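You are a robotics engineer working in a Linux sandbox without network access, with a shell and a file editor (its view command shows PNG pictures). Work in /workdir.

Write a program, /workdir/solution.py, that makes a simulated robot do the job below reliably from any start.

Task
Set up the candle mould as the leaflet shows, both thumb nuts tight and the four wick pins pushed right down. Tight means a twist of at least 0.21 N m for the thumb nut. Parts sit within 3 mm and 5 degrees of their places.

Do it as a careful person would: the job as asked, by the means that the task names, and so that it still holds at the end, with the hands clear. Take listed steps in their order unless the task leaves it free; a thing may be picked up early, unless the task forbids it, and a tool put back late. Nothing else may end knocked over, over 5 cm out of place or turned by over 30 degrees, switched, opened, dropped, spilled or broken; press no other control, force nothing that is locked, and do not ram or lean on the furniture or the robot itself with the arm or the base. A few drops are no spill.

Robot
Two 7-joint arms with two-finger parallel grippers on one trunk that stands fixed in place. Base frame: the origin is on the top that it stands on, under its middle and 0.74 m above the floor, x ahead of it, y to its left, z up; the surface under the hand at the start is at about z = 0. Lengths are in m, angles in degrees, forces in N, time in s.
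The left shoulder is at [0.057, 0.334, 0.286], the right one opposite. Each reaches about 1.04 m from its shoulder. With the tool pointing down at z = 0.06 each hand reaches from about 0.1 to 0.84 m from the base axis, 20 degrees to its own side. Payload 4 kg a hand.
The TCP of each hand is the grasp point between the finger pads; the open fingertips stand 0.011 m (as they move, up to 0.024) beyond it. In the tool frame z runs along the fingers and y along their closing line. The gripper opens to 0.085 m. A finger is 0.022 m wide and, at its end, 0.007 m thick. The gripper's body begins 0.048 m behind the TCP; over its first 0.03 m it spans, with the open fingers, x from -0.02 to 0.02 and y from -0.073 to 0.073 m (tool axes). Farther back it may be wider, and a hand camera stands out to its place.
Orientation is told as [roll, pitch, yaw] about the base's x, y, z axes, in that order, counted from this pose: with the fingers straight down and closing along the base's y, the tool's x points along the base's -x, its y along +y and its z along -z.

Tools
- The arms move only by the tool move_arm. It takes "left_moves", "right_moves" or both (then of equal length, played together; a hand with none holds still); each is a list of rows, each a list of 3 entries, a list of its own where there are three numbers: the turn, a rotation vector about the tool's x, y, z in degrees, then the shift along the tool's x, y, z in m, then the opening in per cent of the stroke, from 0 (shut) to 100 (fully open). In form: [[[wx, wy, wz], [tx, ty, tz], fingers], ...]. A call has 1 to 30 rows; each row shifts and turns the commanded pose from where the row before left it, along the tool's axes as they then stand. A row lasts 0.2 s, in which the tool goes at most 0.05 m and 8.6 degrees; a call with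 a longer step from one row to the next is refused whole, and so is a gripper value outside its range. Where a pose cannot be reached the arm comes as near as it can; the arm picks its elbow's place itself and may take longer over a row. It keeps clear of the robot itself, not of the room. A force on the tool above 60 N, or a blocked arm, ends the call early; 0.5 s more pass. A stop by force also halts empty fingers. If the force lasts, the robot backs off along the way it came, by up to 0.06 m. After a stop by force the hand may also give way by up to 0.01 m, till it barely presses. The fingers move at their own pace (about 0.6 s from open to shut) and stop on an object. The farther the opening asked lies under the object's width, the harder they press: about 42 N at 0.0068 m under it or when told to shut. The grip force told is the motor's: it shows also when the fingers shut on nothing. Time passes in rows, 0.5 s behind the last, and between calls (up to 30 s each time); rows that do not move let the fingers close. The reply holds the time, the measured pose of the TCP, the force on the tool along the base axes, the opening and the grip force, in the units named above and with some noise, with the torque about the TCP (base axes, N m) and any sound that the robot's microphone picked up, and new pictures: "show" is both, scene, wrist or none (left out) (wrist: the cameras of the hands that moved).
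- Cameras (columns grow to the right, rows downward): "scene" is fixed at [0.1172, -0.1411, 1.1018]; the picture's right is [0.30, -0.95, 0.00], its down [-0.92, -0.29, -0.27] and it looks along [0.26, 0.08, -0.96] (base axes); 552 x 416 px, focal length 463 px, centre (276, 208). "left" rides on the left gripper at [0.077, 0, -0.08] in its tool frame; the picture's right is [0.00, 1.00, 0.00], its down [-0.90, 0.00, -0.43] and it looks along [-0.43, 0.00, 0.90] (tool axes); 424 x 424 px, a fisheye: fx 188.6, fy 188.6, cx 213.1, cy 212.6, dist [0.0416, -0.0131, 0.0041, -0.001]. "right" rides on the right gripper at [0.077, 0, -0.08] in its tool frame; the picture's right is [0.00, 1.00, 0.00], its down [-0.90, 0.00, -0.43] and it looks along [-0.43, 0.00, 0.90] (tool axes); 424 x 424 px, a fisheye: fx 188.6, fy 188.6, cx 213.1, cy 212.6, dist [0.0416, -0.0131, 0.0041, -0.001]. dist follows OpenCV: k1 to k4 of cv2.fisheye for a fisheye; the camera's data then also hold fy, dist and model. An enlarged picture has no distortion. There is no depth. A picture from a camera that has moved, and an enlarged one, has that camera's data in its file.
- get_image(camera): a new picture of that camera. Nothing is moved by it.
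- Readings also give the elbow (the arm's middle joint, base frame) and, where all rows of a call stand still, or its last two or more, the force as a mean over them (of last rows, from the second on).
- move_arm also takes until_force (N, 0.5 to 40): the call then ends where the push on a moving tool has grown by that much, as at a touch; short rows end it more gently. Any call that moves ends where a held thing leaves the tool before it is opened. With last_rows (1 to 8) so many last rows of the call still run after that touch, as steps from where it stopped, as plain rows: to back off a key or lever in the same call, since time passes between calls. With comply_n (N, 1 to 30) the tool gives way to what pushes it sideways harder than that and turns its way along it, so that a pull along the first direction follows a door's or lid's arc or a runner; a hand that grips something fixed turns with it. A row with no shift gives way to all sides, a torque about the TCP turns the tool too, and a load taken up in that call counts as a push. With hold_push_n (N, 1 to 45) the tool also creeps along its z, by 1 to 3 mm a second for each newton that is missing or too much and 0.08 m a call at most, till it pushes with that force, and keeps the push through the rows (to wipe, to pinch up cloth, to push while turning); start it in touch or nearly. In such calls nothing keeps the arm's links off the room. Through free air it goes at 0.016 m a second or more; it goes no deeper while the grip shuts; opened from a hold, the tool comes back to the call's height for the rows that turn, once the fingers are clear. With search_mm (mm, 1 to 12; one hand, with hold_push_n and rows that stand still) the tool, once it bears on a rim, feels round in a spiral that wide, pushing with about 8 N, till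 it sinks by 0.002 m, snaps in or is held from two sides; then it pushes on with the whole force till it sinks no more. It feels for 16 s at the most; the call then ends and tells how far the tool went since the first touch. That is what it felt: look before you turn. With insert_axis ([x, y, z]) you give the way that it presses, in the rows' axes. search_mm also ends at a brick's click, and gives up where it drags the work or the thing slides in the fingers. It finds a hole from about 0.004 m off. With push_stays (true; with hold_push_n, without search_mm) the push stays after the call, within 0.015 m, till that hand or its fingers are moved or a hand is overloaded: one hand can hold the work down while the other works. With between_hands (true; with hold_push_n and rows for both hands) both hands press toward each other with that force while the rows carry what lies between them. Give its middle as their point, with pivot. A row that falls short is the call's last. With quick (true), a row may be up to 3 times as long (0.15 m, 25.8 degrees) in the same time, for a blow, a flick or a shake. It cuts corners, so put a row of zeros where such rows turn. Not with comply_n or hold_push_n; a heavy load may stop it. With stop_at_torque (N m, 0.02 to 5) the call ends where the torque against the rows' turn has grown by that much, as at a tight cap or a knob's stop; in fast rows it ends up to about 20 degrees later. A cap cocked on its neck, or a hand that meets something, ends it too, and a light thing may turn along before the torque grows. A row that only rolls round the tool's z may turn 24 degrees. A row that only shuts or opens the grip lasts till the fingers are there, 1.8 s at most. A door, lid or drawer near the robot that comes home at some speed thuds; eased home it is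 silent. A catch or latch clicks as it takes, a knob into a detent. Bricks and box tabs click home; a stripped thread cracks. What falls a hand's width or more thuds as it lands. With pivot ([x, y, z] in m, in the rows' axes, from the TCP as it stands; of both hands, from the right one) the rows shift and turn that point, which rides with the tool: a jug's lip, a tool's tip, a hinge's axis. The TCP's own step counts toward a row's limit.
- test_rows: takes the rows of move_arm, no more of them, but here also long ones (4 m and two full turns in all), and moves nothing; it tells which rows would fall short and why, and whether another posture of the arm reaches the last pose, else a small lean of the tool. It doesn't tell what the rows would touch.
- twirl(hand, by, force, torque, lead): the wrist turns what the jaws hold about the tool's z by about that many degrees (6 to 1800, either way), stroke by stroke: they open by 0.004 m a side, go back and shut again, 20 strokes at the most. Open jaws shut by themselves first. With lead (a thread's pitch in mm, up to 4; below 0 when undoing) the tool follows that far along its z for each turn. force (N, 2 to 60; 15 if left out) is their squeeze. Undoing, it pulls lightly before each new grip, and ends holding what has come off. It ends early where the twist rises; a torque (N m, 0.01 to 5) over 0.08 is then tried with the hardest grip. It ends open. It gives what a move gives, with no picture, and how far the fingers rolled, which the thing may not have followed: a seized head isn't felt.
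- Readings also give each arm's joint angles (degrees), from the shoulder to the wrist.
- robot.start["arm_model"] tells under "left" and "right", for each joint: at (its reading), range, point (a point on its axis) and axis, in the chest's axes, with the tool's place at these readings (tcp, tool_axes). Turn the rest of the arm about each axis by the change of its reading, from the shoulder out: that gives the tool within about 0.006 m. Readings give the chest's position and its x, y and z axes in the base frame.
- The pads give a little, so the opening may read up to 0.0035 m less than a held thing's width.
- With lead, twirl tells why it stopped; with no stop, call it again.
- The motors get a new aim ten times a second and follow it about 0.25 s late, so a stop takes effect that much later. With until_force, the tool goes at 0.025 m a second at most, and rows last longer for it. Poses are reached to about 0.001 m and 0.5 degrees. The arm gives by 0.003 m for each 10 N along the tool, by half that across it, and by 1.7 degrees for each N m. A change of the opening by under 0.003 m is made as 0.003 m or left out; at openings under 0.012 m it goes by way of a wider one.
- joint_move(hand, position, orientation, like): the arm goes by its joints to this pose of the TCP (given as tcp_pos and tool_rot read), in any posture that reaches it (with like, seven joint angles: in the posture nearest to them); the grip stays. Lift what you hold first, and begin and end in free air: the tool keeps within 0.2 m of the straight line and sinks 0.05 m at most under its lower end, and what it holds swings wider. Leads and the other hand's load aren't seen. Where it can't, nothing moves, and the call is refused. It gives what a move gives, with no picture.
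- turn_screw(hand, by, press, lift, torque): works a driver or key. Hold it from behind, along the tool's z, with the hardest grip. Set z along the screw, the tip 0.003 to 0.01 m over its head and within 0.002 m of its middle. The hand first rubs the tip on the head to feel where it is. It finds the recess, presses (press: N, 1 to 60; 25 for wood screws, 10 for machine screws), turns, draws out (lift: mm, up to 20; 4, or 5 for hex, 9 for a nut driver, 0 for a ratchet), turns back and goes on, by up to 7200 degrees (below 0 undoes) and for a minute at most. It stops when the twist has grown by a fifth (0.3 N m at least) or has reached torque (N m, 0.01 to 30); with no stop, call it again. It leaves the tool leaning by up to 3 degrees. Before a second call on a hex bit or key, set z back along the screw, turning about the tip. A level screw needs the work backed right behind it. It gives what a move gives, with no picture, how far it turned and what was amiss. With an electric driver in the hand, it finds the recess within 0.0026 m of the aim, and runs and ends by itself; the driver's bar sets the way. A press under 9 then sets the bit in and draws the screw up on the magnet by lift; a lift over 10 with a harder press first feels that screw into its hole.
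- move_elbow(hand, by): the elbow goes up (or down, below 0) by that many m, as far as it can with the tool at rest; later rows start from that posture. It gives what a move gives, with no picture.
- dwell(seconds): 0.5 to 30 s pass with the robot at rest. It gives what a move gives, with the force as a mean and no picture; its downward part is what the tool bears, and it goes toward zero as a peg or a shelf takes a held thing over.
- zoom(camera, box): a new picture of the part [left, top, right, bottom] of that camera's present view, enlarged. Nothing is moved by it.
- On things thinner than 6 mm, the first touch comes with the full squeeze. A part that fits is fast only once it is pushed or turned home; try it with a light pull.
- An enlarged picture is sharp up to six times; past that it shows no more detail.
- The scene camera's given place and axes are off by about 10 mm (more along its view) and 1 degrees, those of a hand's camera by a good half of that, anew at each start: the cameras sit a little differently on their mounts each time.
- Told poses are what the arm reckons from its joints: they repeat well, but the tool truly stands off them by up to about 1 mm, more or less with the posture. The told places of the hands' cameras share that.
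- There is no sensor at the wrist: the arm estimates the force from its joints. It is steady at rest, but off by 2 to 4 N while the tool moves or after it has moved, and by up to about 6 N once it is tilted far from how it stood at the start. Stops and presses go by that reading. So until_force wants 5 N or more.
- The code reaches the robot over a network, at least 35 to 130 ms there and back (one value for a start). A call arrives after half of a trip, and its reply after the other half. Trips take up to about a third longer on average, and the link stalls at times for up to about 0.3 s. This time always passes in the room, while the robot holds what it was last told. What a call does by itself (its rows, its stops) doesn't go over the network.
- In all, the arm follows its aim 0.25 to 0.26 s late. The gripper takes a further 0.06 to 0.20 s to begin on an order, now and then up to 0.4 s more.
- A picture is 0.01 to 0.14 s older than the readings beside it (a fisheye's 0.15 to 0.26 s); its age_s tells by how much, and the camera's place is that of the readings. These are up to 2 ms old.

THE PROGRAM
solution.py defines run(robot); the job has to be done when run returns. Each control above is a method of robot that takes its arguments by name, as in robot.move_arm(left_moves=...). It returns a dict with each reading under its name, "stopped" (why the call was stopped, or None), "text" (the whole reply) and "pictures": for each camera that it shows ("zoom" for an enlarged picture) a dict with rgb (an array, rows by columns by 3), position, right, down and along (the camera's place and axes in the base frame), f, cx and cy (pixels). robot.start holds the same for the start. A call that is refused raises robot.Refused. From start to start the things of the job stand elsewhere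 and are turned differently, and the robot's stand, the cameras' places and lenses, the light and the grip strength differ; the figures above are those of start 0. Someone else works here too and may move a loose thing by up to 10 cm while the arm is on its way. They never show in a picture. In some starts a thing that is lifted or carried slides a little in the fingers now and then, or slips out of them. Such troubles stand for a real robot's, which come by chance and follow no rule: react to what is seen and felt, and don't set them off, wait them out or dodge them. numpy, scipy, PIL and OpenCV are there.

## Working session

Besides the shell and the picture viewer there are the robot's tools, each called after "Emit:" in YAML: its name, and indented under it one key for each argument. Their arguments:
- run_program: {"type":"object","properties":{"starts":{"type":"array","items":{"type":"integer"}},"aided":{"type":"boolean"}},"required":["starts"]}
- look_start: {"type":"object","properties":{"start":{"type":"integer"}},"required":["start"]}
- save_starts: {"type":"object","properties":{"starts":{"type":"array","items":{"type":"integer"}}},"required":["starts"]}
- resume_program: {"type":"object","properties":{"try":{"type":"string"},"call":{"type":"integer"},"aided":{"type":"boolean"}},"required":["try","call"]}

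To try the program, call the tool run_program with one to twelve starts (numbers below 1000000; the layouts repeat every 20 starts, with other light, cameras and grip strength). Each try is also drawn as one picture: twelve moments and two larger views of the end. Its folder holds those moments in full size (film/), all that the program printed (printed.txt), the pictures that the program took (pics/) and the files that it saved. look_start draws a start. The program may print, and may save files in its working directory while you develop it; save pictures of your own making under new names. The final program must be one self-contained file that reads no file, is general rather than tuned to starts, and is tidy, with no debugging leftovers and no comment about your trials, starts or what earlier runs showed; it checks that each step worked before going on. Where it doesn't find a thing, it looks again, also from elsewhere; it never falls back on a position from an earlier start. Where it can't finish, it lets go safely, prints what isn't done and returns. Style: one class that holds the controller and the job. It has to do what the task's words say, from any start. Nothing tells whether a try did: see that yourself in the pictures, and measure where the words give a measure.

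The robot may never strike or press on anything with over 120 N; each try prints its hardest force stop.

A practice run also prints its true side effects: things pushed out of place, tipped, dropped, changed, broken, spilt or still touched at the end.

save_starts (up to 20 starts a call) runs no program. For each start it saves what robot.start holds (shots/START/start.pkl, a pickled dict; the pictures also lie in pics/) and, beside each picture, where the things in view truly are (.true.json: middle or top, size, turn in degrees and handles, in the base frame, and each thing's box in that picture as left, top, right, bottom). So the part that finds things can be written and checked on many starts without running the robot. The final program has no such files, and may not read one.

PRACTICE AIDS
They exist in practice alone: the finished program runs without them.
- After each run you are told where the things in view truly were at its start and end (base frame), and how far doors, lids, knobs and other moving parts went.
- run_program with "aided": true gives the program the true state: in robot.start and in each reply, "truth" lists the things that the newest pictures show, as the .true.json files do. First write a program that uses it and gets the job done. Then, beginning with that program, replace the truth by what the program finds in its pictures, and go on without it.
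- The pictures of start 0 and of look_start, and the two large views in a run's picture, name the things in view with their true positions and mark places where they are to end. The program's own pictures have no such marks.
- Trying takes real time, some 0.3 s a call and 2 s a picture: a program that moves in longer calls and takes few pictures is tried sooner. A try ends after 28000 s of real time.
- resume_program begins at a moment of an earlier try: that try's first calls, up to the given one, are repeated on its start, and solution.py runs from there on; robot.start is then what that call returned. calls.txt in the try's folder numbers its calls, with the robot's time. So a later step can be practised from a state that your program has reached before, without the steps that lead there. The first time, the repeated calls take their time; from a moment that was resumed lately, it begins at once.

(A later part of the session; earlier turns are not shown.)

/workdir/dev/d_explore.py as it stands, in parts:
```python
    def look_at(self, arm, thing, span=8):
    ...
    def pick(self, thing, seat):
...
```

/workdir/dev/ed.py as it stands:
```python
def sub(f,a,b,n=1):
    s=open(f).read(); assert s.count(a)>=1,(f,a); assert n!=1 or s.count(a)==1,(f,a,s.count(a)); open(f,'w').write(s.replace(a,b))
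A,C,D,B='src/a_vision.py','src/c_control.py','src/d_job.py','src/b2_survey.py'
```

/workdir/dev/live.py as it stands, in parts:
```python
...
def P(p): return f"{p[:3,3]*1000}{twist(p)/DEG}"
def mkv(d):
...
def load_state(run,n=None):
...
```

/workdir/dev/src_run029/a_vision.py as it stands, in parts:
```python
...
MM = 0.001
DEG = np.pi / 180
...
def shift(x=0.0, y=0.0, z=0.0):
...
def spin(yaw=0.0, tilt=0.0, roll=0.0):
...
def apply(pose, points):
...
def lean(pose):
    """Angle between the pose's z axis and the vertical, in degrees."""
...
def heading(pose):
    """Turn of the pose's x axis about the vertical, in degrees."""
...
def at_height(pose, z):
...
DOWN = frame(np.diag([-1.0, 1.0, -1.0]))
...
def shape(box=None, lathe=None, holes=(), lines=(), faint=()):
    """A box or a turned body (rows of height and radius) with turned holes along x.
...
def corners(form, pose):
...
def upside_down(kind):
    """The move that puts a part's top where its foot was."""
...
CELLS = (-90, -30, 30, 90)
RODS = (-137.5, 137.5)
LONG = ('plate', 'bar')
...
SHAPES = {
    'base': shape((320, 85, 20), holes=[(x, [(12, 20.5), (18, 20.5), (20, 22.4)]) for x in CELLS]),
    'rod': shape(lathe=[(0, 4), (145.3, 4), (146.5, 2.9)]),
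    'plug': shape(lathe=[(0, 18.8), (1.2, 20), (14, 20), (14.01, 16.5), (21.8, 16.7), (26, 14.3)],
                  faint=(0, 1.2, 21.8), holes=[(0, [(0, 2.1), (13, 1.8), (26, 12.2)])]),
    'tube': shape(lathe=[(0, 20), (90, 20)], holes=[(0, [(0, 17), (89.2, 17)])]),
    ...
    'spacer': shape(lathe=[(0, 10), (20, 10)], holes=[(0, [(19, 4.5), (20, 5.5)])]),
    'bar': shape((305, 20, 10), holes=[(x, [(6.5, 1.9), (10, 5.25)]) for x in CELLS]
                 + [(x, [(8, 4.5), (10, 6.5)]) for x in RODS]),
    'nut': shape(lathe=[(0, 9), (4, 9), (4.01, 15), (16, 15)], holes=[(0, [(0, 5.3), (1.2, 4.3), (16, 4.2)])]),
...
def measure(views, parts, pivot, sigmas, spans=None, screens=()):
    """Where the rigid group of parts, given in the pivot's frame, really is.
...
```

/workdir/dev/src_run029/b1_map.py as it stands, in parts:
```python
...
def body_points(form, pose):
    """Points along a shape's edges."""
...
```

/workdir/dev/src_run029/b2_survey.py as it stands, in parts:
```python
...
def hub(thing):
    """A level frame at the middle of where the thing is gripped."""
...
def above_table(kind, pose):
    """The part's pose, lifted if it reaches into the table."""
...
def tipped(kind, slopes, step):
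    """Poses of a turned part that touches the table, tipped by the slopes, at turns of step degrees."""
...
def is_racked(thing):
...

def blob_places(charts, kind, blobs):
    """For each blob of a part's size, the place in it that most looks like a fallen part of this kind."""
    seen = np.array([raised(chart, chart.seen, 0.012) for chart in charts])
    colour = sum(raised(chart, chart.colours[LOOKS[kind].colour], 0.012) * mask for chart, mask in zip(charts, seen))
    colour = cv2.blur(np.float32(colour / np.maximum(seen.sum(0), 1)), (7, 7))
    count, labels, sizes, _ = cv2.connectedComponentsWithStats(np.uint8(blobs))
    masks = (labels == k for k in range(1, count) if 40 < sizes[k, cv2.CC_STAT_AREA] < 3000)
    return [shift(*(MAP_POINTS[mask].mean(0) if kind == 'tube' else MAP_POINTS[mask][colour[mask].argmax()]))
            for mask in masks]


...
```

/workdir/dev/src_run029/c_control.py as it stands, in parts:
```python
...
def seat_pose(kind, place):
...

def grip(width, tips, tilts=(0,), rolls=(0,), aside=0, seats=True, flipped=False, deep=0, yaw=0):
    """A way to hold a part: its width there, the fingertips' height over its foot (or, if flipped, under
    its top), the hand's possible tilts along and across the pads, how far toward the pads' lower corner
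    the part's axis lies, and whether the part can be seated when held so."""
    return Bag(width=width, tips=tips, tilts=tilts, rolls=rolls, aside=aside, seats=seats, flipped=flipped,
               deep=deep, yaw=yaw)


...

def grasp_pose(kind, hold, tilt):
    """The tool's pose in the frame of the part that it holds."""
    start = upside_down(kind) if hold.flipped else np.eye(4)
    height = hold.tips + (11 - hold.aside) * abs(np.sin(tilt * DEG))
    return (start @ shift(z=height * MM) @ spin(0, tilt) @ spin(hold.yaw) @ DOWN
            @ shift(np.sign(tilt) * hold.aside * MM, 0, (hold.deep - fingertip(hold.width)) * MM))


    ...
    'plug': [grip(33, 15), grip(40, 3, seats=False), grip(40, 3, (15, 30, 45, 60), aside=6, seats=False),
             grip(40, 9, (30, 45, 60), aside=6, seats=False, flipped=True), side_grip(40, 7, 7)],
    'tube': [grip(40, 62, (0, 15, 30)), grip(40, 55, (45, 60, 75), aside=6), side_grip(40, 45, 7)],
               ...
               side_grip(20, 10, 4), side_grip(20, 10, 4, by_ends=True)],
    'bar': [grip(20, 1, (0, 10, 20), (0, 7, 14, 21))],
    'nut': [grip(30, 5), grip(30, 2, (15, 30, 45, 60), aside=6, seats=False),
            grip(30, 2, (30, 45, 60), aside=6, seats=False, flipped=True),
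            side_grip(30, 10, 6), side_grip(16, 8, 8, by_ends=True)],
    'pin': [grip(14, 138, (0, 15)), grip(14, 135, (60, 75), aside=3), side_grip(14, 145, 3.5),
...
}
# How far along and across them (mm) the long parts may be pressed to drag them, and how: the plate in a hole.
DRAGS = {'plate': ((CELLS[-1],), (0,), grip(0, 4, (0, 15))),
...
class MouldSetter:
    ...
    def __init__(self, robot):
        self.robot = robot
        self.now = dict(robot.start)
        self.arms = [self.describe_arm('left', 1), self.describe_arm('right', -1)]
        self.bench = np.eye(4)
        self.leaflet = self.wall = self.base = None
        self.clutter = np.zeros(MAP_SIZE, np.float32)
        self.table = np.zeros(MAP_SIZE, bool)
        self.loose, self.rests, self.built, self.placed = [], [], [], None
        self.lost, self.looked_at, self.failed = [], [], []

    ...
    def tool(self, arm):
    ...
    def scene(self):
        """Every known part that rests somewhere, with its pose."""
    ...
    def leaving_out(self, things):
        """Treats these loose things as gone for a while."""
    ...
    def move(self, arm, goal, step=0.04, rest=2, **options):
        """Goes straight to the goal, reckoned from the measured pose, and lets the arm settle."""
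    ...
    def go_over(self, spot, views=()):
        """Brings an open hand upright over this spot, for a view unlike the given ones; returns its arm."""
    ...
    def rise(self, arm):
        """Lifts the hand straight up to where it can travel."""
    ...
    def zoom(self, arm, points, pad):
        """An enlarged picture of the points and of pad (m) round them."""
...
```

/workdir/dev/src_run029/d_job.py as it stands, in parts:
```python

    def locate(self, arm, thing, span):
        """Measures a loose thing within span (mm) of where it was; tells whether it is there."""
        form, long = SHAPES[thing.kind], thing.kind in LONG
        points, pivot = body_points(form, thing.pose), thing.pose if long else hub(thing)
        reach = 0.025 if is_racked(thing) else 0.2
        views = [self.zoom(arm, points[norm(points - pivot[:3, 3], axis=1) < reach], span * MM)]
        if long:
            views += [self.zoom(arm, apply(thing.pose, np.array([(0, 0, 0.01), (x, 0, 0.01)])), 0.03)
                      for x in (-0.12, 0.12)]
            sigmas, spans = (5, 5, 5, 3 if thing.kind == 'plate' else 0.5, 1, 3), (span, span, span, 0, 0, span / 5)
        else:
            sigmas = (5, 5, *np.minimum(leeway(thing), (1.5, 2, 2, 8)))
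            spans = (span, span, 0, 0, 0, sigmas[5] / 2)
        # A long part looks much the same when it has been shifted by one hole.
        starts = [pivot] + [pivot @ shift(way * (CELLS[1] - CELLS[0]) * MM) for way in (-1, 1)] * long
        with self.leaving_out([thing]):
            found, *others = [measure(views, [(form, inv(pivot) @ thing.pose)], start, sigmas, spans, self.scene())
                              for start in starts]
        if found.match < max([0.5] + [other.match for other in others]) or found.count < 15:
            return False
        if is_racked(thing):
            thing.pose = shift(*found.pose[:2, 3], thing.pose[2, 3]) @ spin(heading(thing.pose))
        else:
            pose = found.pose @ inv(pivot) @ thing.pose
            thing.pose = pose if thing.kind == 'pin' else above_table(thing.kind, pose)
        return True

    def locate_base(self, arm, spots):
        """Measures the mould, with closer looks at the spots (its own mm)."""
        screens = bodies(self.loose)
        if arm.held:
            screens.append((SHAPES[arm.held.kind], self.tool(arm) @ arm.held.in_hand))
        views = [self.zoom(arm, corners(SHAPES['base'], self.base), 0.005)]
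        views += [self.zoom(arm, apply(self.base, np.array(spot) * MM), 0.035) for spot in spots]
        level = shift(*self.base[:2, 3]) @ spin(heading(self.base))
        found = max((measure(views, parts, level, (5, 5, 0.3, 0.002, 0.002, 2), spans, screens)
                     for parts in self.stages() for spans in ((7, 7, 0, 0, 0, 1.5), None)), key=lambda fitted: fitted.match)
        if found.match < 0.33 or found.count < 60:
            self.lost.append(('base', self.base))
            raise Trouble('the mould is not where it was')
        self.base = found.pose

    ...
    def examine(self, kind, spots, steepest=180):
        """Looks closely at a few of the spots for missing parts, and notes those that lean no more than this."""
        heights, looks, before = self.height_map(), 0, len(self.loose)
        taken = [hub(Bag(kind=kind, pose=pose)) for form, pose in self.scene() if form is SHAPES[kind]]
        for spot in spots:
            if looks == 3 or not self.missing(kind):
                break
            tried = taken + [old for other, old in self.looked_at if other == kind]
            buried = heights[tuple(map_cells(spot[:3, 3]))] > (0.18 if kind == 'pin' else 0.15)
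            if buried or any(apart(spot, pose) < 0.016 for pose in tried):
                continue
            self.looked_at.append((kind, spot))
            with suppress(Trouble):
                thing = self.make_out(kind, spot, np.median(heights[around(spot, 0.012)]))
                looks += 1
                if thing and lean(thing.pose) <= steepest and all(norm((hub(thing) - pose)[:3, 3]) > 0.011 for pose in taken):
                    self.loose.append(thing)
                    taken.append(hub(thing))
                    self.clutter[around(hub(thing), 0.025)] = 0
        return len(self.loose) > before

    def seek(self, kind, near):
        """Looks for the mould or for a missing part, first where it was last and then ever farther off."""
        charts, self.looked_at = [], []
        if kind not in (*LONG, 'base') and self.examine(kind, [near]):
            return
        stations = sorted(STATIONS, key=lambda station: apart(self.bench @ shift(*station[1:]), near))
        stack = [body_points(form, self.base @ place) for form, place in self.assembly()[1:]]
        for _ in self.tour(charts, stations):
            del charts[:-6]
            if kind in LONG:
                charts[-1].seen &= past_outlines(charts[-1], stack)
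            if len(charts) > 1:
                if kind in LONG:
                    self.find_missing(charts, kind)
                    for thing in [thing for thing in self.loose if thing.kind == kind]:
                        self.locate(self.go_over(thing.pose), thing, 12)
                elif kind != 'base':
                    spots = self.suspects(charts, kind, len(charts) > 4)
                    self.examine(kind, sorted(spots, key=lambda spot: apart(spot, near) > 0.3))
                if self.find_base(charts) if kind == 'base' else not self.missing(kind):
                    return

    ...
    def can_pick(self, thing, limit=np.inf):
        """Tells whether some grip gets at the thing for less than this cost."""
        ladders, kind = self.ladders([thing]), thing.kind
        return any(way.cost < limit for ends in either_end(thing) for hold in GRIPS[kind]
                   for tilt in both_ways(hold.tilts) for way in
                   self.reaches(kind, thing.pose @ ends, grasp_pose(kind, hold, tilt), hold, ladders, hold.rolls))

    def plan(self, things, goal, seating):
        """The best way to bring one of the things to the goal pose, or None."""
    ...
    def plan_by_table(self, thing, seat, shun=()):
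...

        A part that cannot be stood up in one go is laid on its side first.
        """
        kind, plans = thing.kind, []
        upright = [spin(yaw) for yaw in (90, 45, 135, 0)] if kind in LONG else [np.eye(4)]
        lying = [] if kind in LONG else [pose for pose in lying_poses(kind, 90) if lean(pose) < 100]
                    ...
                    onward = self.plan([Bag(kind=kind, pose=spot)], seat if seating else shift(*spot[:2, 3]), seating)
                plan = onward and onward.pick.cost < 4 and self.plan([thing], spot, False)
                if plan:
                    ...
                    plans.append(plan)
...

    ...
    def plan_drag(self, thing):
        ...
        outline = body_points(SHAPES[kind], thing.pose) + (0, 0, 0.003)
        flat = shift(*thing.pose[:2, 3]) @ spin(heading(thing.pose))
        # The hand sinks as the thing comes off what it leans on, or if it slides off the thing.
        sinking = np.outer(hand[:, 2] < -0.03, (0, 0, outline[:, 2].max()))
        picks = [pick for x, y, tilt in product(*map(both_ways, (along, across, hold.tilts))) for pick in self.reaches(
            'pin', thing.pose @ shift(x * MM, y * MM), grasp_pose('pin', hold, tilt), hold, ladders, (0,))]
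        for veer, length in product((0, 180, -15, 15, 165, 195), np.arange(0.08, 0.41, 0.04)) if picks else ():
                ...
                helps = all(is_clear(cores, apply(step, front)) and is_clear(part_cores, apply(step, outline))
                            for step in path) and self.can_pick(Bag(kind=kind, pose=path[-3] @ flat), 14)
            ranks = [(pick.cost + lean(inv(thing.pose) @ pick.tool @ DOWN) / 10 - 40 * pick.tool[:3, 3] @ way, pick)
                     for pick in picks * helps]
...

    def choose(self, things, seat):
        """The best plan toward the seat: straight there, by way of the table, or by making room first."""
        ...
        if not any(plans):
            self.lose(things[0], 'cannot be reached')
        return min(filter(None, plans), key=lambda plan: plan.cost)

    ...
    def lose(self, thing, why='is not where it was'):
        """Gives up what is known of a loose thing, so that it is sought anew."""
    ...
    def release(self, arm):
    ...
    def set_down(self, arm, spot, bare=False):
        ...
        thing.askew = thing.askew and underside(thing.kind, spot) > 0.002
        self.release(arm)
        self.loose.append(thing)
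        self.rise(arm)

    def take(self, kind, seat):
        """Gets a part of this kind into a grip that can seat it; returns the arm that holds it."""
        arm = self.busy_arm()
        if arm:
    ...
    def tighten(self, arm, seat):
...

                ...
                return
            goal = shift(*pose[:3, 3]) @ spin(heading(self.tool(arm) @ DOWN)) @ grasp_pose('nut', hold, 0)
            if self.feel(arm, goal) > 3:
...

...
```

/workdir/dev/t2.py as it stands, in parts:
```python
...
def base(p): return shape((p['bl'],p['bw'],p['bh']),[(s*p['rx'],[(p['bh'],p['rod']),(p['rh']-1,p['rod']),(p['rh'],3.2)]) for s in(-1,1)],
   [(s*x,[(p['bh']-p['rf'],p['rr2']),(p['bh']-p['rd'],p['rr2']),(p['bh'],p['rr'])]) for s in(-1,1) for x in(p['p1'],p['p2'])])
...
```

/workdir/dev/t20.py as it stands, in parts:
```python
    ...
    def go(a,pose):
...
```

```bash
cd /workdir; cat > /tmp/lie.py <<'E'
exec(open('/workdir/dev/live.py').read())
SHAPES['bar']=shape((305, 20, 10), holes=[(x, [(0,1.9),(6.5, 1.9), (10, 5.25)]) for x in CELLS]+ [(x, [(0,4.5),(8, 4.5), (10, 6.5)]) for x in RODS])
def rolled(views, thing, screens):
    form, middle = SHAPES[thing.kind], shift(z=SHAPES[thing.kind].size[2] / 2 * MM)
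    def best(pivot, rolls, *searches):
        fits = []
        for roll in rolls:
            found = Bag(pose=pivot)
            for spans in searches:
                found = measure(views, [(form, spin(0, 0, roll) @ inv(middle))], found.pose, (9, 9, 9, 10, 1, 3), spans, screens)
            found.pose = found.pose @ spin(0, 0, roll)
            fits.append(found); print(f'   [{roll} m{found.match:.2f} n{found.count} s{found.count * (2 - 1 / max(found.match, 0.1)):.0f} z{found.pose[2,3]*1000:.0f} l{lean(found.pose):.0f}]',end='')
        print()
        return max(fits, key=lambda found: found.count * found.match ** 2)
    level = at_height(hub(thing), 0.012) @ spin(heading(thing.pose))
    found = best(level, range(0, 180, 30), (0, 14, 10, 0, 0, 2), (12, 2, 2, 10, 0, 0))
    found = best(found.pose, (0, 180), (12, 0, 0, 0, 0, 0))
    return found.pose @ inv(middle), found
def load(n,run='029_start280'):
    vs,parts,pivot,pose,screens=pickle.load(open(f'/workdir/runs/{run}/f{n:04d}.pkl','rb'))
    return [mkv(d) for d in vs],pivot,[(SHAPES[k],p) for k,p in screens]
if __name__=='__main__':
  for ns in ([672],[682],[749],[759],[819],[825],[672,759],[682,749,825],[542],[548]):
    L=[load(n) for n in ns]; views=sum([l[0] for l in L],[]); t=time.process_time()
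    print(ns,[np.round(l[0][0].pose[:3,3]*1000) for l in L])
    pose,f=rolled(views,Bag(kind='bar',pose=L[0][1]),L[0][2])
    print('  =>',apply(pose,(0,0,.005))*1000,'top',pose[:3,2]*100,f'{time.process_time()-t:.0f}s')
E
python /tmp/lie.py; python dev/mont.py 1 1500 runs/029_start280/f0672.jpg runs/029_start280/f0682.jpg
```

```text
[672] [array([384.,  85., 292.])]
   [0 m0.41 n435 s-200 z15 l11]   [30 m0.61 n674 s247 z0 l36]   [60 m0.92 n754 s687 z10 l69]   [90 m0.99 n658 s653 z10 l92]   [120 m0.77 n715 s506 z16 l98]   [150 m0.65 n685 s320 z13 l149]
   [0 m0.91 n764 s685 z10 l90]   [180 m0.93 n716 s659 z10 l90]
  => [426.3 144.2   9.6] top [99.7  8.2  0.6] 4s
[682] [array([424., 224., 307.])]
   [0 m0.15 n92 s-413 z26 l2]   [30 m0.56 n563 s123 z10 l30]   [60 m0.59 n522 s153 z11 l60]   [90 m1.00 n534 s532 z10 l90]   [120 m0.84 n747 s602 z-24 l126]   [150 m0.58 n578 s162 z19 l148]
   [0 m0.99 n296 s294 z10 l90]   [180 m1.00 n296 s295 z10 l90]
  => [425.7 143.9  10.2] top [-99.7  -8.3  -0.3] 4s
[749] [array([384.,  87., 291.])]
   [0 m0.43 n405 s-141 z22 l16]   [30 m0.50 n532 s9 z9 l41]   [60 m0.92 n759 s693 z10 l69]   [90 m0.98 n620 s609 z8 l90]   [120 m0.78 n701 s508 z16 l98]   [150 m0.66 n680 s331 z7 l149]
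   [0 m0.92 n753 s689 z10 l69]   [180 m0.92 n849 s778 z10 l111]
  => [429.5 143.4   9.6] top [-93.   -7.3 -36.1] 4s
[759] [array([454.,  69., 305.])]
   [0 m0.57 n402 s103 z-8 l11]   [30 m0.58 n533 s149 z18 l31]   [60 m0.75 n639 s423 z30 l69]   [90 m0.96 n468 s449 z4 l94]   [120 m0.78 n618 s443 z6 l125]   [150 m0.49 n380 s-20 z18 l154]
   [0 m1.00 n237 s236 z4 l93]   [180 m1.00 n233 s232 z4 l87]
  => [424.6 141.8   3.7] top [99.5  8.3 -5.4] 4s
[819] [array([384.,  85., 292.])]
   [0 m0.55 n371 s69 z15 l1]   [30 m0.60 n653 s211 z8 l37]   [60 m0.92 n752 s688 z10 l69]   [90 m1.00 n637 s636 z10 l92]   [120 m0.60 n678 s217 z19 l121]   [150 m0.66 n678 s322 z8 l148]
   [0 m0.93 n742 s683 z10 l69]   [180 m0.92 n838 s764 z10 l111]
  => [429.6 143.4  10. ] top [-93.   -7.3 -36.1] 4s
[825] [array([407., 240., 264.])]
   [0 m0.41 n283 s-119 z13 l4]   [30 m0.56 n495 s111 z14 l34]   [60 m0.85 n607 s496 z25 l69]   [90 m0.86 n467 s390 z16 l98]   [120 m0.61 n500 s184 z-3 l121]   [150 m0.62 n499 s191 z19 l142]
   [0 m0.85 n607 s497 z25 l70]   [180 m0.88 n682 s586 z24 l111]
  => [429.3 141.   24.4] top [-93.4  -7.1 -35. ] 4s
[672, 759] [array([384.,  85., 292.]), array([454.,  69., 305.])]
   [0 m0.37 n717 s-480 z21 l29]   [30 m0.50 n929 s9 z3 l24]   [60 m0.74 n1249 s812 z13 l69]   [90 m0.81 n1150 s885 z13 l97]   [120 m0.52 n969 s62 z13 l123]   [150 m0.54 n977 s135 z1 l148]
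   [0 m0.81 n998 s771 z14 l97]   [180 m0.81 n935 s716 z14 l83]
  => [424.3 143.5  14. ] top [ 98.9   8.7 -12.3] 7s
[682, 749, 825] [array([424., 224., 307.]), array([384.,  87., 291.]), array([407., 240., 264.])]
   [0 m0.38 n600 s-364 z-12 l4]   [30 m0.43 n1245 s-406 z3 l34]   [60 m0.68 n1646 s889 z9 l68]   [90 m0.75 n1413 s932 z10 l97]   [120 m0.51 n1414 s78 z9 l135]   [150 m0.45 n1189 s-281 z-1 l147]
   [0 m0.74 n1484 s953 z10 l92]   [180 m0.75 n1404 s946 z10 l89]
  => [425.4 144.2  10.1] top [99.6  8.4 -3.5] 11s
[542] [array([414., -92., 291.])]
   [0 m0.25 n171 s-337 z8 l3]   [30 m0.52 n491 s40 z6 l43]   [60 m0.79 n629 s463 z13 l75]   [90 m0.97 n567 s550 z8 l89]   [120 m0.60 n665 s213 z7 l116]   [150 m0.58 n460 s124 z5 l157]
   [0 m0.98 n340 s333 z8 l89]   [180 m0.98 n340 s333 z8 l91]
  => [436.  -40.2   7.7] top [100.    2.5   1.3] 4s
[548] [array([532.,  79., 271.])]
   [0 m0.68 n517 s279 z14 l5]   [30 m0.64 n468 s207 z13 l36]   [60 m0.64 n425 s181 z11 l46]   [90 m0.80 n650 s489 z22 l86]   [120 m0.96 n473 s451 z3 l112]   [150 m0.75 n655 s440 z32 l151]
   [0 m0.96 n477 s457 z2 l112]   [180 m0.96 n477 s456 z2 l68]
  => [428.8 -41.7   2.4] top [ 92.6   2.2 -37.7] 4s
```

View /workdir/runs/029_start280/f0682.jpg

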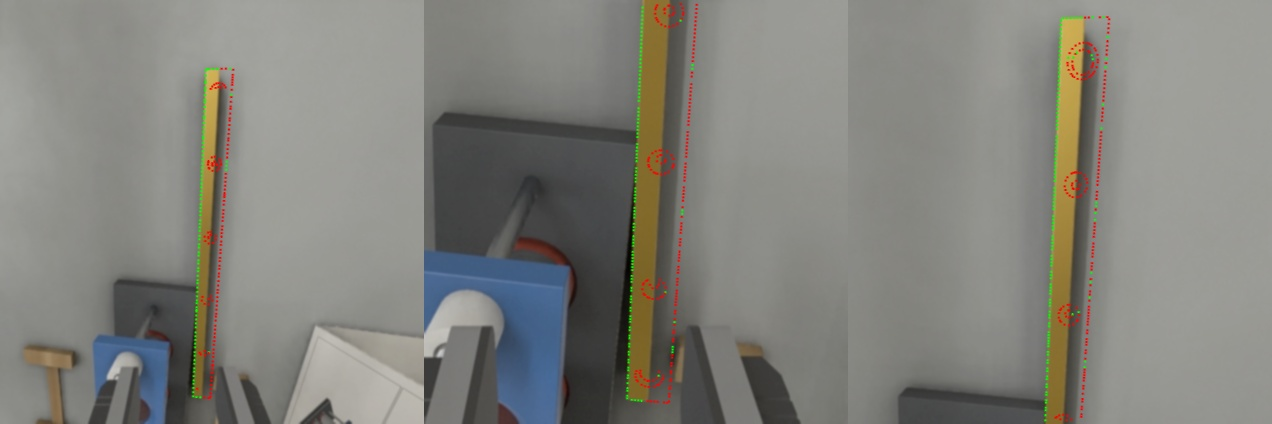

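```bash
cd /workdir; cat dev/ed.py; cat > /tmp/e1.py <<'E'
exec(open('dev/ed.py').read())
sub(A,"""holes=[(x, [(6.5, 1.9), (10, 5.25)]) for x in CELLS]
                 + [(x, [(8, 4.5), (10, 6.5)]) for x in RODS]),""","""holes=[(x, [(0, 1.9), (6.5, 1.9), (10, 5.25)]) for x in CELLS]
                 + [(x, [(0, 4.5), (8, 4.5), (10, 6.5)]) for x in RODS]),""")
sub(B,'''def blob_places(''','''def fit_roll(views, thing, screens):
    """Refits a long part whichever of its sides it lies or leans on, and then which face is its top."""
    form, middle = SHAPES[thing.kind], shift(z=SHAPES[thing.kind].size[2] / 2 * MM)

    def refit(pivot, roll, *searches):
        part, found = spin(0, 0, roll) @ inv(middle), Bag(pose=pivot)
        for spans in searches:
            found = measure(views, [(form, part)], found.pose, (9, 9, 9, 10, 1, 3), spans, screens)
        return Bag(pose=found.pose @ part, score=found.count * found.match ** 3)

    level = at_height(hub(thing), 0.012) @ spin(heading(thing.pose))
    fits = [refit(level, roll, (0, 14, 10, 0, 0, 2), (14, 2, 2, 10, 0, 0)) for roll in range(0, 180, 30)]
    fits = [refit(max(fits, key=lambda found: found.score).pose @ middle, roll, (12, 0, 0, 0, 0, 0)) for roll in (0, 180)]
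    thing.pose = above_table(thing.kind, max(fits, key=lambda found: found.score).pose)


def topside(thing):
    """A long thing's pose or, if it has rolled over, that of one lying level with its top."""
    form = SHAPES[thing.kind]
    level = at_height(hub(thing), corners(form, thing.pose)[:, 2].max() - form.size[2] * MM)
    return thing.pose if lean(thing.pose) < 25 else level @ spin(heading(thing.pose))


def blob_places(''')
sub(C,'''def grip(width, tips, tilts=(0,), rolls=(0,), aside=0, seats=True, flipped=False, deep=0, yaw=0):
    """A way to hold a part: its width there, the fingertips' height over its foot (or, if flipped, under
    its top), the hand's possible tilts along and across the pads, how far toward the pads' lower corner
    the part's axis lies, and whether the part can be seated when held so."""
    return Bag(width=width, tips=tips, tilts=tilts, rolls=rolls, aside=aside, seats=seats, flipped=flipped,
               deep=deep, yaw=yaw)
''','''def grip(width, tips, tilts=(0,), rolls=(0,), aside=0, seats=True, foot=np.eye(4), deep=0, yaw=0):
    """A way to hold a part: its width there, the fingertips' height over its foot (or over the face that
    serves as that), the hand's possible tilts along and across the pads, how far toward the pads' lower
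    corner the part's axis lies, and whether the part can be seated when held so."""
    return Bag(width=width, tips=tips, tilts=tilts, rolls=rolls, aside=aside, seats=seats, foot=foot, deep=deep, yaw=yaw)
''')
sub(C,'''def grasp_pose(kind, hold, tilt):
    """The tool's pose in the frame of the part that it holds."""
    start = upside_down(kind) if hold.flipped else np.eye(4)
    height = hold.tips + (11 - hold.aside) * abs(np.sin(tilt * DEG))
    return (start @ shift''','''def grasp_pose(hold, tilt):
    """The tool's pose in the frame of the part that it holds."""
    height = hold.tips + (11 - hold.aside) * abs(np.sin(tilt * DEG))
    return (hold.foot @ shift''')
sub(C,"grip(40, 9, (30, 45, 60), aside=6, seats=False, flipped=True)","grip(40, 9, (30, 45, 60), aside=6, seats=False, foot=upside_down('plug'))")
sub(C,"grip(30, 2, (30, 45, 60), aside=6, seats=False, flipped=True)","grip(30, 2, (30, 45, 60), aside=6, seats=False, foot=upside_down('nut'))")
sub(C,"""    'bar': [grip(20, 1, (0, 10, 20), (0, 7, 14, 21))],
""","""    'bar': [grip(20, 1, (0, 10, 20), (0, 7, 14, 21))]
    + [grip(10, 12, (0, 20), (0, 7, 14, 21), seats=False, foot=shift(0, -0.01, 0.005) @ spin(0, 0, -90), yaw=yaw)
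       for yaw in (0, 180)],
""")
sub(C,"""# How far along and across them (mm)""","""# The bar on one long edge, leaning so far that it falls flat when it is let go.
PROPPED = shift(y=-0.01) @ spin(0, 0, 54) @ shift(y=0.01)
# How far along and across them (mm)""")
s=open('src/d_job.py').read()
for a,b in (("grasp_pose(kind, ","grasp_pose("),("grasp_pose('pin', ","grasp_pose("),("grasp_pose('nut', ","grasp_pose(")): s=s.replace(a,b)
open('src/d_job.py','w').write(s)
sub(D,'''    def locate(self, arm, thing, span):
        """Measures a loose thing within span (mm) of where it was; tells whether it is there."""
        form, long = SHAPES[thing.kind], thing.kind in LONG
        points, pivot = body_points(form, thing.pose), thing.pose if long else hub(thing)
        reach = 0.025 if is_racked(thing) else 0.2
        views = [self.zoom(arm, points[norm(points - pivot[:3, 3], axis=1) < reach], span * MM)]
        if long:
            views += [self.zoom(arm, apply(thing.pose, np.array([(0, 0, 0.01), (x, 0, 0.01)])), 0.03)
                      for x in (-0.12, 0.12)]
            sigmas''','''    def look_at(self, arm, thing, span):
        """Enlarged views of a loose thing and of span (mm) round it: of each half too, if it is long."""
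        points, reach = body_points(SHAPES[thing.kind], thing.pose), 0.025 if is_racked(thing) else 0.2
        views = [self.zoom(arm, points[norm(points - hub(thing)[:3, 3], axis=1) < reach], span * MM)]
        return views + [self.zoom(arm, apply(thing.pose, np.array([(0, 0, 0.01), (x, 0, 0.01)])), 0.03)
                        for x in (-0.12, 0.12) if thing.kind in LONG]

    def locate(self, arm, thing, span):
        """Measures a loose thing within span (mm) of where it was; tells whether it is there."""
        form, long, views = SHAPES[thing.kind], thing.kind in LONG, self.look_at(arm, thing, span)
        pivot = topside(thing) if long else hub(thing)
        if long:
            sigmas''')
sub(D,'''    def locate_base(self, arm, spots):''','''    def look_round(self, thing):
        """Measures a long thing that has been found anew: the bar from its sides too, as it may have rolled over."""
        if thing.kind != 'bar':
            self.locate(self.go_over(thing.pose), thing, 12)
            return
        views = []
        for side in (0, -0.17, 0.17):
            with suppress(Trouble):
                views += self.look_at(self.go_over(thing.pose @ shift(y=side)), thing, 12)[1:]
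        with self.leaving_out([thing]):
            fit_roll(views, thing, self.scene())

    def locate_base(self, arm, spots):''')
sub(D,'''                        self.locate(self.go_over(thing.pose), thing, 12)
                elif''','''                        self.look_round(thing)
                elif''')
sub(D,'''        A part that cannot be stood up in one go is laid on its side first.
        """
        kind, plans = thing.kind, []
''','''        A part that cannot be stood up in one go is laid on its side first; a long one that is on its side is tipped.
        """
        kind, plans = thing.kind, []
        prop = PROPPED if kind in LONG and lean(thing.pose) > 45 else np.eye(4)
''')
sub(D,"self.plan([thing], spot, False)","self.plan([thing], spot @ prop, False)")
sub(D,'''        flat = shift(*thing.pose[:2, 3]) @ spin(heading(thing.pose))
''','''        top = topside(thing)
        flat = shift(*top[:2, 3]) @ spin(heading(top))
        rest = flat if lean(thing.pose) < 70 else thing.pose
''')
sub(D,"'pin', thing.pose @ shift(x * MM, y * MM)","'pin', top @ shift(x * MM, y * MM)")
sub(D,"pose=path[-3] @ flat), 14)","pose=path[-3] @ rest), 14)")
sub(D,"lean(inv(thing.pose) @ pick.tool @ DOWN)","lean(inv(top) @ pick.tool @ DOWN)")
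sub(D,'''        self.release(arm)
        self.loose.append(thing)
        self.rise(arm)
''','''        self.release(arm)
        self.loose.append(thing)
        if thing.kind in LONG and lean(spot) > 45:
            self.move(arm, self.tool(arm) @ shift(z=-0.02), step=0.005)
            self.lose(thing, 'has been tipped')
        self.rise(arm)
''')
# things that proved out of reach twice
sub(C,"self.lost, self.looked_at, self.failed = [], [], []","self.lost, self.looked_at, self.failed, self.beyond_reach = [], [], [], []")
sub(D,'''for form, pose in self.scene() if form is SHAPES[kind]]
''','''for form, pose in self.scene() if form is SHAPES[kind]]
        # What has twice been found where no hand gets at it may only look like a part.
        taken += [hub(thing) for thing in self.beyond_reach[:-1] if thing.kind == kind]
''')
sub(D,'''            self.lose(things[0], 'cannot be reached')''','''            self.beyond_reach.append(things[0])
            self.lose(things[0], 'cannot be reached')''')
E
python /tmp/e1.py; grep -n "flipped\|grasp_pose(" src/*.py dev/x_*.py dev/mock.py | cut -c1-160; grep -E "identify spacer|triangulate spacer" runs/029_start282/log.txt | head -8 | cut -c1-170
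```

```text
def sub(f,a,b,n=1):
    s=open(f).read(); assert s.count(a)>=1,(f,a); assert n!=1 or s.count(a)==1,(f,a,s.count(a)); open(f,'w').write(s.replace(a,b))
A,C,D,B='src/a_vision.py','src/c_control.py','src/d_job.py','src/b2_survey.py'
src/c_control.py:78:def grasp_pose(hold, tilt):
src/d_job.py:315:                   self.reaches(kind, thing.pose @ ends, grasp_pose(hold, tilt), hold, ladders, hold.rolls))
src/d_job.py:327:            grasp = grasp_pose(hold, tilt)
src/d_job.py:407:            'pin', top @ shift(x * MM, y * MM), grasp_pose(hold, tilt), hold, ladders, (0,))]
src/d_job.py:704:            goal = shift(*pose[:3, 3]) @ spin(heading(self.tool(arm) @ DOWN)) @ grasp_pose(hold, 0)
src/d_job.py:715:        grasp = grasp_pose(grip(0, SHAPES['pin'].size[2]), 0)
    identify spacer #454 at [273.8 -62.   12. ] floor 0 cpu 1 None
    identify spacer #495 at [ 462. -310.    0.] floor 0 cpu 1 None
    identify spacer #512 at [ 462. -198.    0.] floor 0 cpu 1 None
    identify spacer #530 at [510. -10.  20.] floor 5 cpu 1 None
    identify spacer #534 at [510. -44.  20.] floor 8 cpu 1 None
    identify spacer #538 at [ 472. -170.    0.] floor 0 cpu 1 None
    identify spacer #552 at [498. 120.   0.] floor 0 cpu 1 None
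    identify spacer #556 at [ 390. -132.   20.] floor 20 cpu 1 None
```

```bash
cd /workdir; python - <<'E'
exec(open('dev/ed.py').read())
sub(D,'''        if thing.kind in LONG and lean(spot) > 45:
            self.move(arm, self.tool(arm) @ shift(z=-0.02), step=0.005)
            self.lose(thing, 'has been tipped')
        self.rise(arm)
''','''        if thing.kind in LONG and lean(spot) > 45:
            self.move(arm, self.tool(arm) @ shift(z=-0.02), step=0.005)
            self.rise(arm)
            self.lose(thing, 'has been tipped')
        self.rise(arm)
''')
E
grep -E "(identify|triangulate) spacer" runs/029_start282/log.txt | grep -v None | head -4 | cut -c1-170; grep -E "suspects" runs/029_start288/log.txt | tail -32 | head -9 | cut -c1-230; n=$(grep -E "identify spacer" runs/029_start282/log.txt | grep -v None | head -1 | awk '{print substr($3,2)}'); python dev/mont.py 3 420 runs/029_start282/i0556.jpg runs/029_start282/i0$n.jpg $(ls runs/029_start288/f10[2-3]*.jpg | tail -1)
```

```text
    identify spacer #589 at [ 550. -146.   20.] floor 90 cpu 1 [ 578.1 -115.2  119.4] lean 84 askew True m0.63 n59
    fit triangulate spacer #589 [-0.   0.2  0. ][ 0.  -0.  -0.2] m0.65 n62
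    fit triangulate spacer #589 [ 2.4 -1.  34.6][ -0.  -26.8   2.1] m0.15 n37
    fit triangulate spacer #589 [ 1.5 -0.4  8.5][ 2.1 -0.2 -3.2] m0.27 n72
  suspects 1s spacer False [254 112   0]0 [ 746 -370    0]0
  suspects 1s spacer False [254 112   0]0 [ 746 -370    0]0
  suspects 2s spacer True [468  24  20]0 [254 112   0]0 [-42  44  20]0 [ 584 -134   20]0 [-30 618  20]0 [522 178  20]0 [ 558 -122   20]0 [-104 -330    0]0 [ -52 -266    0]0 [ -52 -102    0]0
  suspects 2s spacer True [468  24  20]0 [416 112  20]0 [254 110   0]0 [-180 -130   20]0 [-42  44  20]0 [538 -82  20]0 [520 170  20]0 [552 170  20]0 [ 584 -134   20]0 [-40  84  20]0
  suspects 2s spacer True [466  24  20]0 [470 -34  20]0 [254 110   0]0 [-30 626  20]0 [-180 -130   20]0 [-42  44  20]0 [552 172  20]0 [520 170  20]0 [-40  84  20]0 [-40 120  20]0
  suspects 2s spacer True [472 -36  20]0 [468  24  20]0 [464  84  20]0 [374 158  20]0 [460 142  20]0 [876 276  20]0 [254 110   0]0 [ 562 -120   20]0 [-30 626  20]0 [-180 -130   20]0
  suspects 2s spacer True [466  24  20]0 [472 -36  20]0 [374 158  20]0 [460 142  20]0 [464  84  20]0 [878 278  20]0 [228   8   0]0 [254 110   0]0 [ 562 -120   20]0 [-36 630  20]0
  suspects 2s spacer True [466  24  20]0 [472 -36  20]0 [374 158  20]0 [460 142  20]0 [464  84  20]0 [228   4   0]0 [254 110   0]0 [ 640 -630    0]0 [ 566 -118   20]0 [-36 630  20]0
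  suspects 2s spacer True [472 -36  20]0 [464  82  20]0 [468  22  20]0 [460 142  20]0 [374 158  20]0 [228   4   0]0 [254 110   0]0 [ 342 -726   20]0 [ 566 -116   20]0 [-36 630  20]0
```

View /workdir/v/a.png

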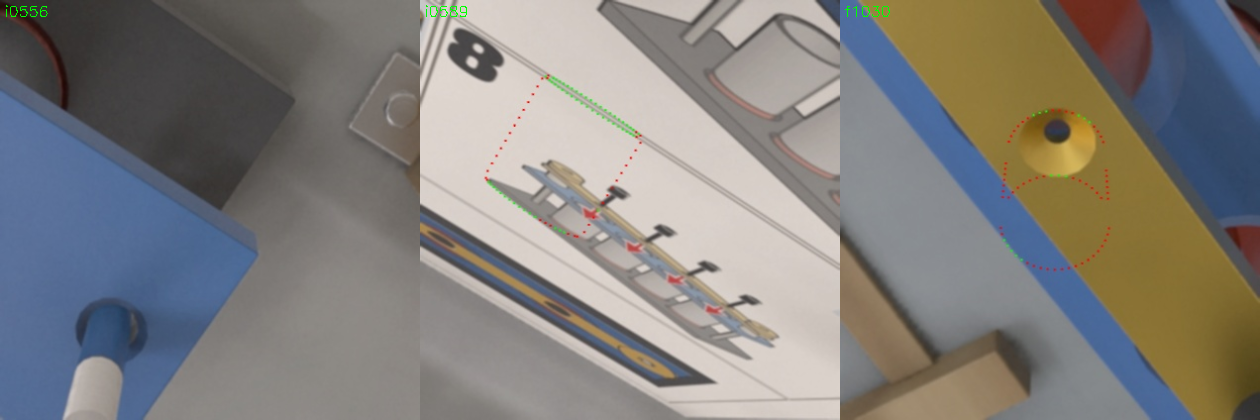

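```bash
cd /workdir; grep -E "suspects.* pin" runs/029_start288/log.txt | head -10 | cut -c1-200; grep -E "^    triangulate pin" runs/029_start288/log.txt | head -10 | cut -c1-120; sed -n '/^def thin_lines/,/^def clutter_heights/p' src/b2_survey.py | head -60; ls runs/029_start288/chart1[01]*.pkl | head -8
```

```text
  suspects 0s pin False [  0 134 147]90 [ 10 238 163]96 [ 727 -366   12]86 [ 736 -292    2]96 [ 724 -441   17]84 [372 228 154]0 [360 210 154]0 [480  68 154]0 [506  68 154]0 [482  42 154]0
  suspects 1s pin False [  0 134 147]90 [ 727 -366   12]86 [ 736 -292    2]96 [ 724 -441   17]84 [378 228 154]0 [376  52 154]0 [360 210 154]0 [480  68 154]0 [506  68 154]0 [482  42 154]0
  suspects 1s pin False [  0 134 147]90 [ 727 -366   12]86 [ 724 -441   17]84 [378 228 154]0 [376  52 154]0 [358 212 154]0 [480  68 154]0 [506  68 154]0
  suspects 1s pin True [ 727 -366   12]86 [ 724 -431   16]84 [378 228 154]0 [378  52 154]0 [474 132 154]0 [400 -62 154]0 [484  42 154]0 [458 154 154]0 [-125  135    1]130 [-123  169    7]96
  suspects 2s pin True [ 727 -366   12]86 [ 735 -446    2]90 [ 568 -443    2]90 [ 724 -431   16]84 [ 434 -264  154]0 [378 228 154]0 [382  -8 154]0 [378  52 154]0 [402 -60 154]0 [474 132 154]0
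  suspects 2s pin True [357 -22   0]96 [246 -24  11]84 [ 551 -446    2]90 [ 735 -446    2]90 [ 533 -473    2]90 [ 728 -364   11]86 [378  50 154]0 [382  -8 154]0 [ 434 -264  154]0 [378 228 154]0
  suspects 2s pin True [247 -24  14]72 [ 735 -446    2]90 [ 561 -446    2]90 [734 503   7]88 [ 533 -473    2]90 [716 473  30]79 [378  50 154]0 [382  -8 154]0 [ 434 -264  154]0 [378 234 154]0
  suspects 1s pin True [ -30 -159  118]43 [-28 605  46]59 [ 735 -446    2]90 [ 561 -446    2]90 [247 -24  14]72 [738 509   2]90 [ 532 -469    2]90 [376  52 154]0 [382  -8 154]0 [ 434 -264  154]0
  suspects 2s pin True [ 735 -446    2]90 [244 -25  15]72 [ 559 -446    2]90 [ 532 -471    2]90 [738 511   2]90 [ 607 -455  137]27 [ 81 619 177]90 [738 401   2]90 [ 543 -443   17]95 [ 631 -514   27]85
  suspects 2s pin True [ 731 -446    2]90 [ 559 -446    2]90 [ 533 -473    2]90 [ 607 -455  137]27 [464 -18   2]90 [ 535 -461   -2]153 [-134 -114   35]50 [ 694 -437   35]76 [464  83   2]90 [738 511   
    triangulate pin #1114 False [-28.  138.4 129.5] lean 66
    triangulate pin #1194 False [347.9 -22.4   7.2] lean 88
    triangulate pin #1210 False [234.4 -15.5   7.2] lean 88
    triangulate pin #1254 False [ 558.5 -447.2    7.2] lean 88
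    triangulate pin #1288 False [ -39.5 -181.6  123.4] lean 33
    triangulate pin #1305 False [-46.2 582.4 134.9] lean 23
    triangulate pin #1329 False [ 535.8 -471.8    7.2] lean 88
    triangulate pin #1341 False [ 616.3 -464.4  164.3] lean 30
    triangulate pin #1353 False [ 547.5 -467.3   26.7] lean 103
    triangulate pin #1375 False [481.1 -15.   40.7] lean 74
def thin_lines(charts, outlines):
    """The ends of thin grey lines that the charts agree on, and how well they do."""
    masks = []
    for chart in charts:
        grey = past_outlines(chart, outlines) & (cv2.dilate(np.uint8(coloured(chart)), np.ones((5, 5))) == 0)
        light = np.float32(chart.colours['light'])
        masks.append(np.uint8(grey & (abs(light - cv2.medianBlur(light, 5)) > 0.035)))
    fields = [cv2.GaussianBlur(np.float32(mask), (0, 0), 1) for mask in masks]
    heights = np.array(list(product(np.arange(0.002, 0.18, 0.005), repeat=2)))[..., None]
    for chart, mask in zip(charts, masks):
        strokes = cv2.HoughLinesP(mask, 1, DEG, 20, None, 24, 3)
        for stroke in () if strokes is None else strokes.reshape(-1, 2, 2):
            ends = MAP_POINTS[stroke[:, 1], stroke[:, 0]]
            ends = ends + (chart.eye - ends) * heights / chart.eye[2]
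            points = np.linspace(ends[:, 0], ends[:, 1], 24)
            shown = [sample(field, on_chart(other, points)).mean(0) for other, field in zip(charts, fields)]
            support = (np.sum(shown, axis=0) - np.max(shown, axis=0)) * (norm(ends[:, 0] - ends[:, 1], axis=1) < 0.15)
            if support.max() > 0.15:
                yield *ends[support.argmax()], support.max()


def fallen_pins(charts, outlines):
    """Poses of the heads of what may be pins: thin lines with a dark end, the likeliest first."""
    darks, found = [np.float32(chart.colours['dark'].clip(0, 1)) for chart in charts], []
    for one, other, support in thin_lines(charts, outlines):
        for foot, way in ((one, unit(other - one)), (other, unit(one - other))):
            path = foot + np.outer(np.arange(norm(other - one) - 0.015, 0.165, 0.002), way)
            shown = [sample(dark, on_chart(chart, path)) for chart, dark in zip(charts, darks)]
            darkness = np.mean(np.minimum(np.array(shown)[:, :-5], np.array(shown)[:, 5:]), axis=0)
            pose = shift(*path[darkness.argmax() + 2]) @ spin(np.arctan2(way[1], way[0]) / DEG, np.arccos(way[2]) / DEG)
            if darkness.max() > 0.25 and pose[2, 3] > -0.01:
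                found.append((support * darkness.max(), pose))
    poses = [pose for _, pose in sorted(found, key=lambda pair: -pair[0])]
    return [pose for k, pose in enumerate(poses) if all(apart(pose, other) > 0.012 for other in poses[:k])]


LEAFLET = shape(lines=[((0, -211, 0), (0, 211, 0)), ((145, -211, 268), (145, 211, 268))]
                + [((0, y, 0), (145, y, 268)) for y in (-211, 211)])
WALL = shape(lines=[((0, -900, 0), (0, 700, 0))])


def find_furniture(charts, pins):
    """The lower edges of the leaflet, which stands beside the pin rack, and of the wall behind it."""
    places = np.array([pin.pose[:2, 3] for pin in pins])
    across = np.linalg.svd(places - places.mean(0))[2][1]
    across *= np.sign(across[0])
    leaflet = shift(*places.mean(0)) @ spin(np.arctan2(across[1], across[0]) / DEG) @ shift(0.09, 0.3)
    views = [chart.whole for chart in charts]
    fits = [Bag(pose=leaflet @ shift(y=side)) for side in (-0.1, 0, 0.1)]
    for spans in ((70, 70, 0, 0, 0, 10), (20, 20, 0, 0, 0, 2)):
        fits = [measure(views, [(LEAFLET, np.eye(4))], found.pose, (30, 30, 0.1, 0.01, 0.01, 3), spans) for found in fits]
    leaflet = max(fits, key=lambda found: found.match).pose
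    wall = leaflet @ shift(x=0.21)
    for spans in ((60, 0, 0, 0, 0, 8), (14, 0, 0, 0, 0, 1)):
        wall = measure(views, [(WALL, np.eye(4))], wall, (30, 0.1, 0.1, 0.01, 0.01, 3), spans).pose
    return leaflet, wall


def clutter_heights(charts, outlines):
runs/029_start288/chart1048.pkl
runs/029_start288/chart1058.pkl
runs/029_start288/chart1084.pkl
runs/029_start288/chart1109.pkl
runs/029_start288/chart1138.pkl
runs/029_start288/chart1164.pkl
runs/029_start288/chart1190.pkl
```

```bash
cd /workdir; ls runs/029_start280/state*.pkl | tail -7 | tr '\n' ' '; ls runs/029_start281/state*.pkl | tr '\n' ' ' | sed 's/runs.029_start281.//g'; cat > /tmp/t.py <<'E'
exec(open('/workdir/dev/live.py').read())
def pl(p): return p and (f"{p.arm.name} DRAG cost {p.cost:.1f} {P(p.pick.tool)} by {p.slide[:3,3]*1000}" if p.hold is None else f"{p.arm.name} cost {p.cost:.1f} pick {p.pick.cost:.1f} put {p.put.cost:.1f} w{p.hold.width} tilt {p.tilt} toollean {lean(p.pick.tool@DOWN):.0f}/{lean(p.put.tool@DOWN):.0f}"+(f" SPOT {p.spot[:3,3]*1000} lean {lean(p.spot):.0f}" if p.spot is not None else ''))
for run,n,cases in (('029_start280',-3,[((436,-43,10),-89),((426,144,10),-85),((420,260,10),-85)]),('029_start281',None,[((514,-48,10),-90)]),('029_start281',211,[((514,-48,10),-90)]),('029_start287',None,[])):
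    fs=sorted(glob.glob(f'runs/{run}/state*.pkl'))
    if n and n<0: n=int(fs[n][-8:-4])
    elif n: n=min((int(f[-8:-4]) for f in fs),key=lambda k:abs(k-n-2))
    for c,yaw in cases:
      for roll in (90,-90,38,-60,180):
        s=load_state(run,n); s.loose=[t for t in s.loose if t.kind!='bar']; s.beyond_reach=[]
        for a in s.arms: a.held=None
        t=Bag(kind='bar',askew=False,pose=above_table('bar',shift(*np.array(c)*MM*(1,1,.5))@spin(yaw,0,roll)@shift(z=-.005))); s.loose.append(t); t0=time.process_time()
        try: r=pl(s.choose([t],s.base@seat_pose('bar',0)))
        except Trouble as e: r=e
        print(run[-3:],len(s.built),c,roll,r,f'{time.process_time()-t0:.0f}s',flush=True)
E
timeout 560 python /tmp/t.py
```

```text
runs/029_start280/state0474.pkl runs/029_start280/state0498.pkl runs/029_start280/state0556.pkl runs/029_start280/state0628.pkl runs/029_start280/state0701.pkl runs/029_start280/state0771.pkl runs/029_start280/state0835.pkl state0062.pkl state0092.pkl state0125.pkl state0155.pkl state0189.pkl state0211.pkl state0270.pkl state0286.pkl state0363.pkl state0394.pkl state0431.pkl state0452.pkl state0531.pkl state0558.pkl state0578.pkl state0656.pkl state0699.pkl state0740.pkl state0769.pkl state0802.pkl state0835.pkl 280 11 (436, -43, 10) 90 left DRAG cost 0.5 [441.1  82.1  50.1][175.5   1.5 -38.9] by [ -3.5 200.    0. ] 3s
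280 11 (436, -43, 10) -90 left DRAG cost 0.5 [441.1  82.1  50.1][175.5   1.5 -38.9] by [ -3.5 200.    0. ] 3s
280 11 (436, -43, 10) 38 left DRAG cost 3.3 [441.1  82.2  50.3][  28.3 -152.7    6.3] by [  55.1 -192.3    0. ] 3s
280 11 (436, -43, 10) -60 left DRAG cost 0.5 [441.1  82.1  52.4][175.5   1.5 -38.9] by [ -3.5 200.    0. ] 3s
280 11 (436, -43, 10) 180 the bar cannot be reached 5s
280 11 (426, 144, 10) 90 right cost 10.3 pick 4.2 put 0.0 w10 tilt 0 toollean 7/36 SPOT [238.7 209.5   8.1] lean 54 3s
280 11 (426, 144, 10) -90 right cost 11.1 pick 4.2 put 0.0 w10 tilt 0 toollean 7/36 SPOT [557.6 252.1   8.1] lean 54 2s
280 11 (426, 144, 10) 38 right cost 10.6 pick 6.2 put 0.0 w20 tilt -20 toollean 26/20 0s
280 11 (426, 144, 10) -60 right cost 11.9 pick 1.0 put 0.0 w10 tilt 20 toollean 36/41 SPOT [557.6 252.1   8.1] lean 54 5s
280 11 (426, 144, 10) 180 the bar cannot be reached 5s
280 11 (420, 260, 10) 90 right cost 8.0 pick 1.8 put 0.0 w10 tilt 0 toollean 7/36 SPOT [238.7 209.5   8.1] lean 54 3s
280 11 (420, 260, 10) -90 right cost 8.5 pick 1.8 put 0.0 w10 tilt 0 toollean 7/36 SPOT [518.8 289.2   8.1] lean 54 2s
280 11 (420, 260, 10) 38 right cost 5.7 pick 5.2 put 0.0 w20 tilt 0 toollean 17/0 0s
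280 11 (420, 260, 10) -60 right cost 6.8 pick 0.0 put 0.0 w10 tilt 0 toollean 30/36 SPOT [518.8 289.2   8.1] lean 54 2s
280 11 (420, 260, 10) 180 the bar cannot be reached 10s
281 11 (514, -48, 10) 90 the bar cannot be reached 1s
281 11 (514, -48, 10) -90 the bar cannot be reached 1s
281 11 (514, -48, 10) 38 the bar cannot be reached 1s
281 11 (514, -48, 10) -60 the bar cannot be reached 1s
281 11 (514, -48, 10) 180 the bar cannot be reached 1s
281 4 (514, -48, 10) 90 the bar cannot be reached 2s
281 4 (514, -48, 10) -90 the bar cannot be reached 2s
281 4 (514, -48, 10) 38 the bar cannot be reached 2s
281 4 (514, -48, 10) -60 the bar cannot be reached 2s
281 4 (514, -48, 10) 180 the bar cannot be reached 1s
```

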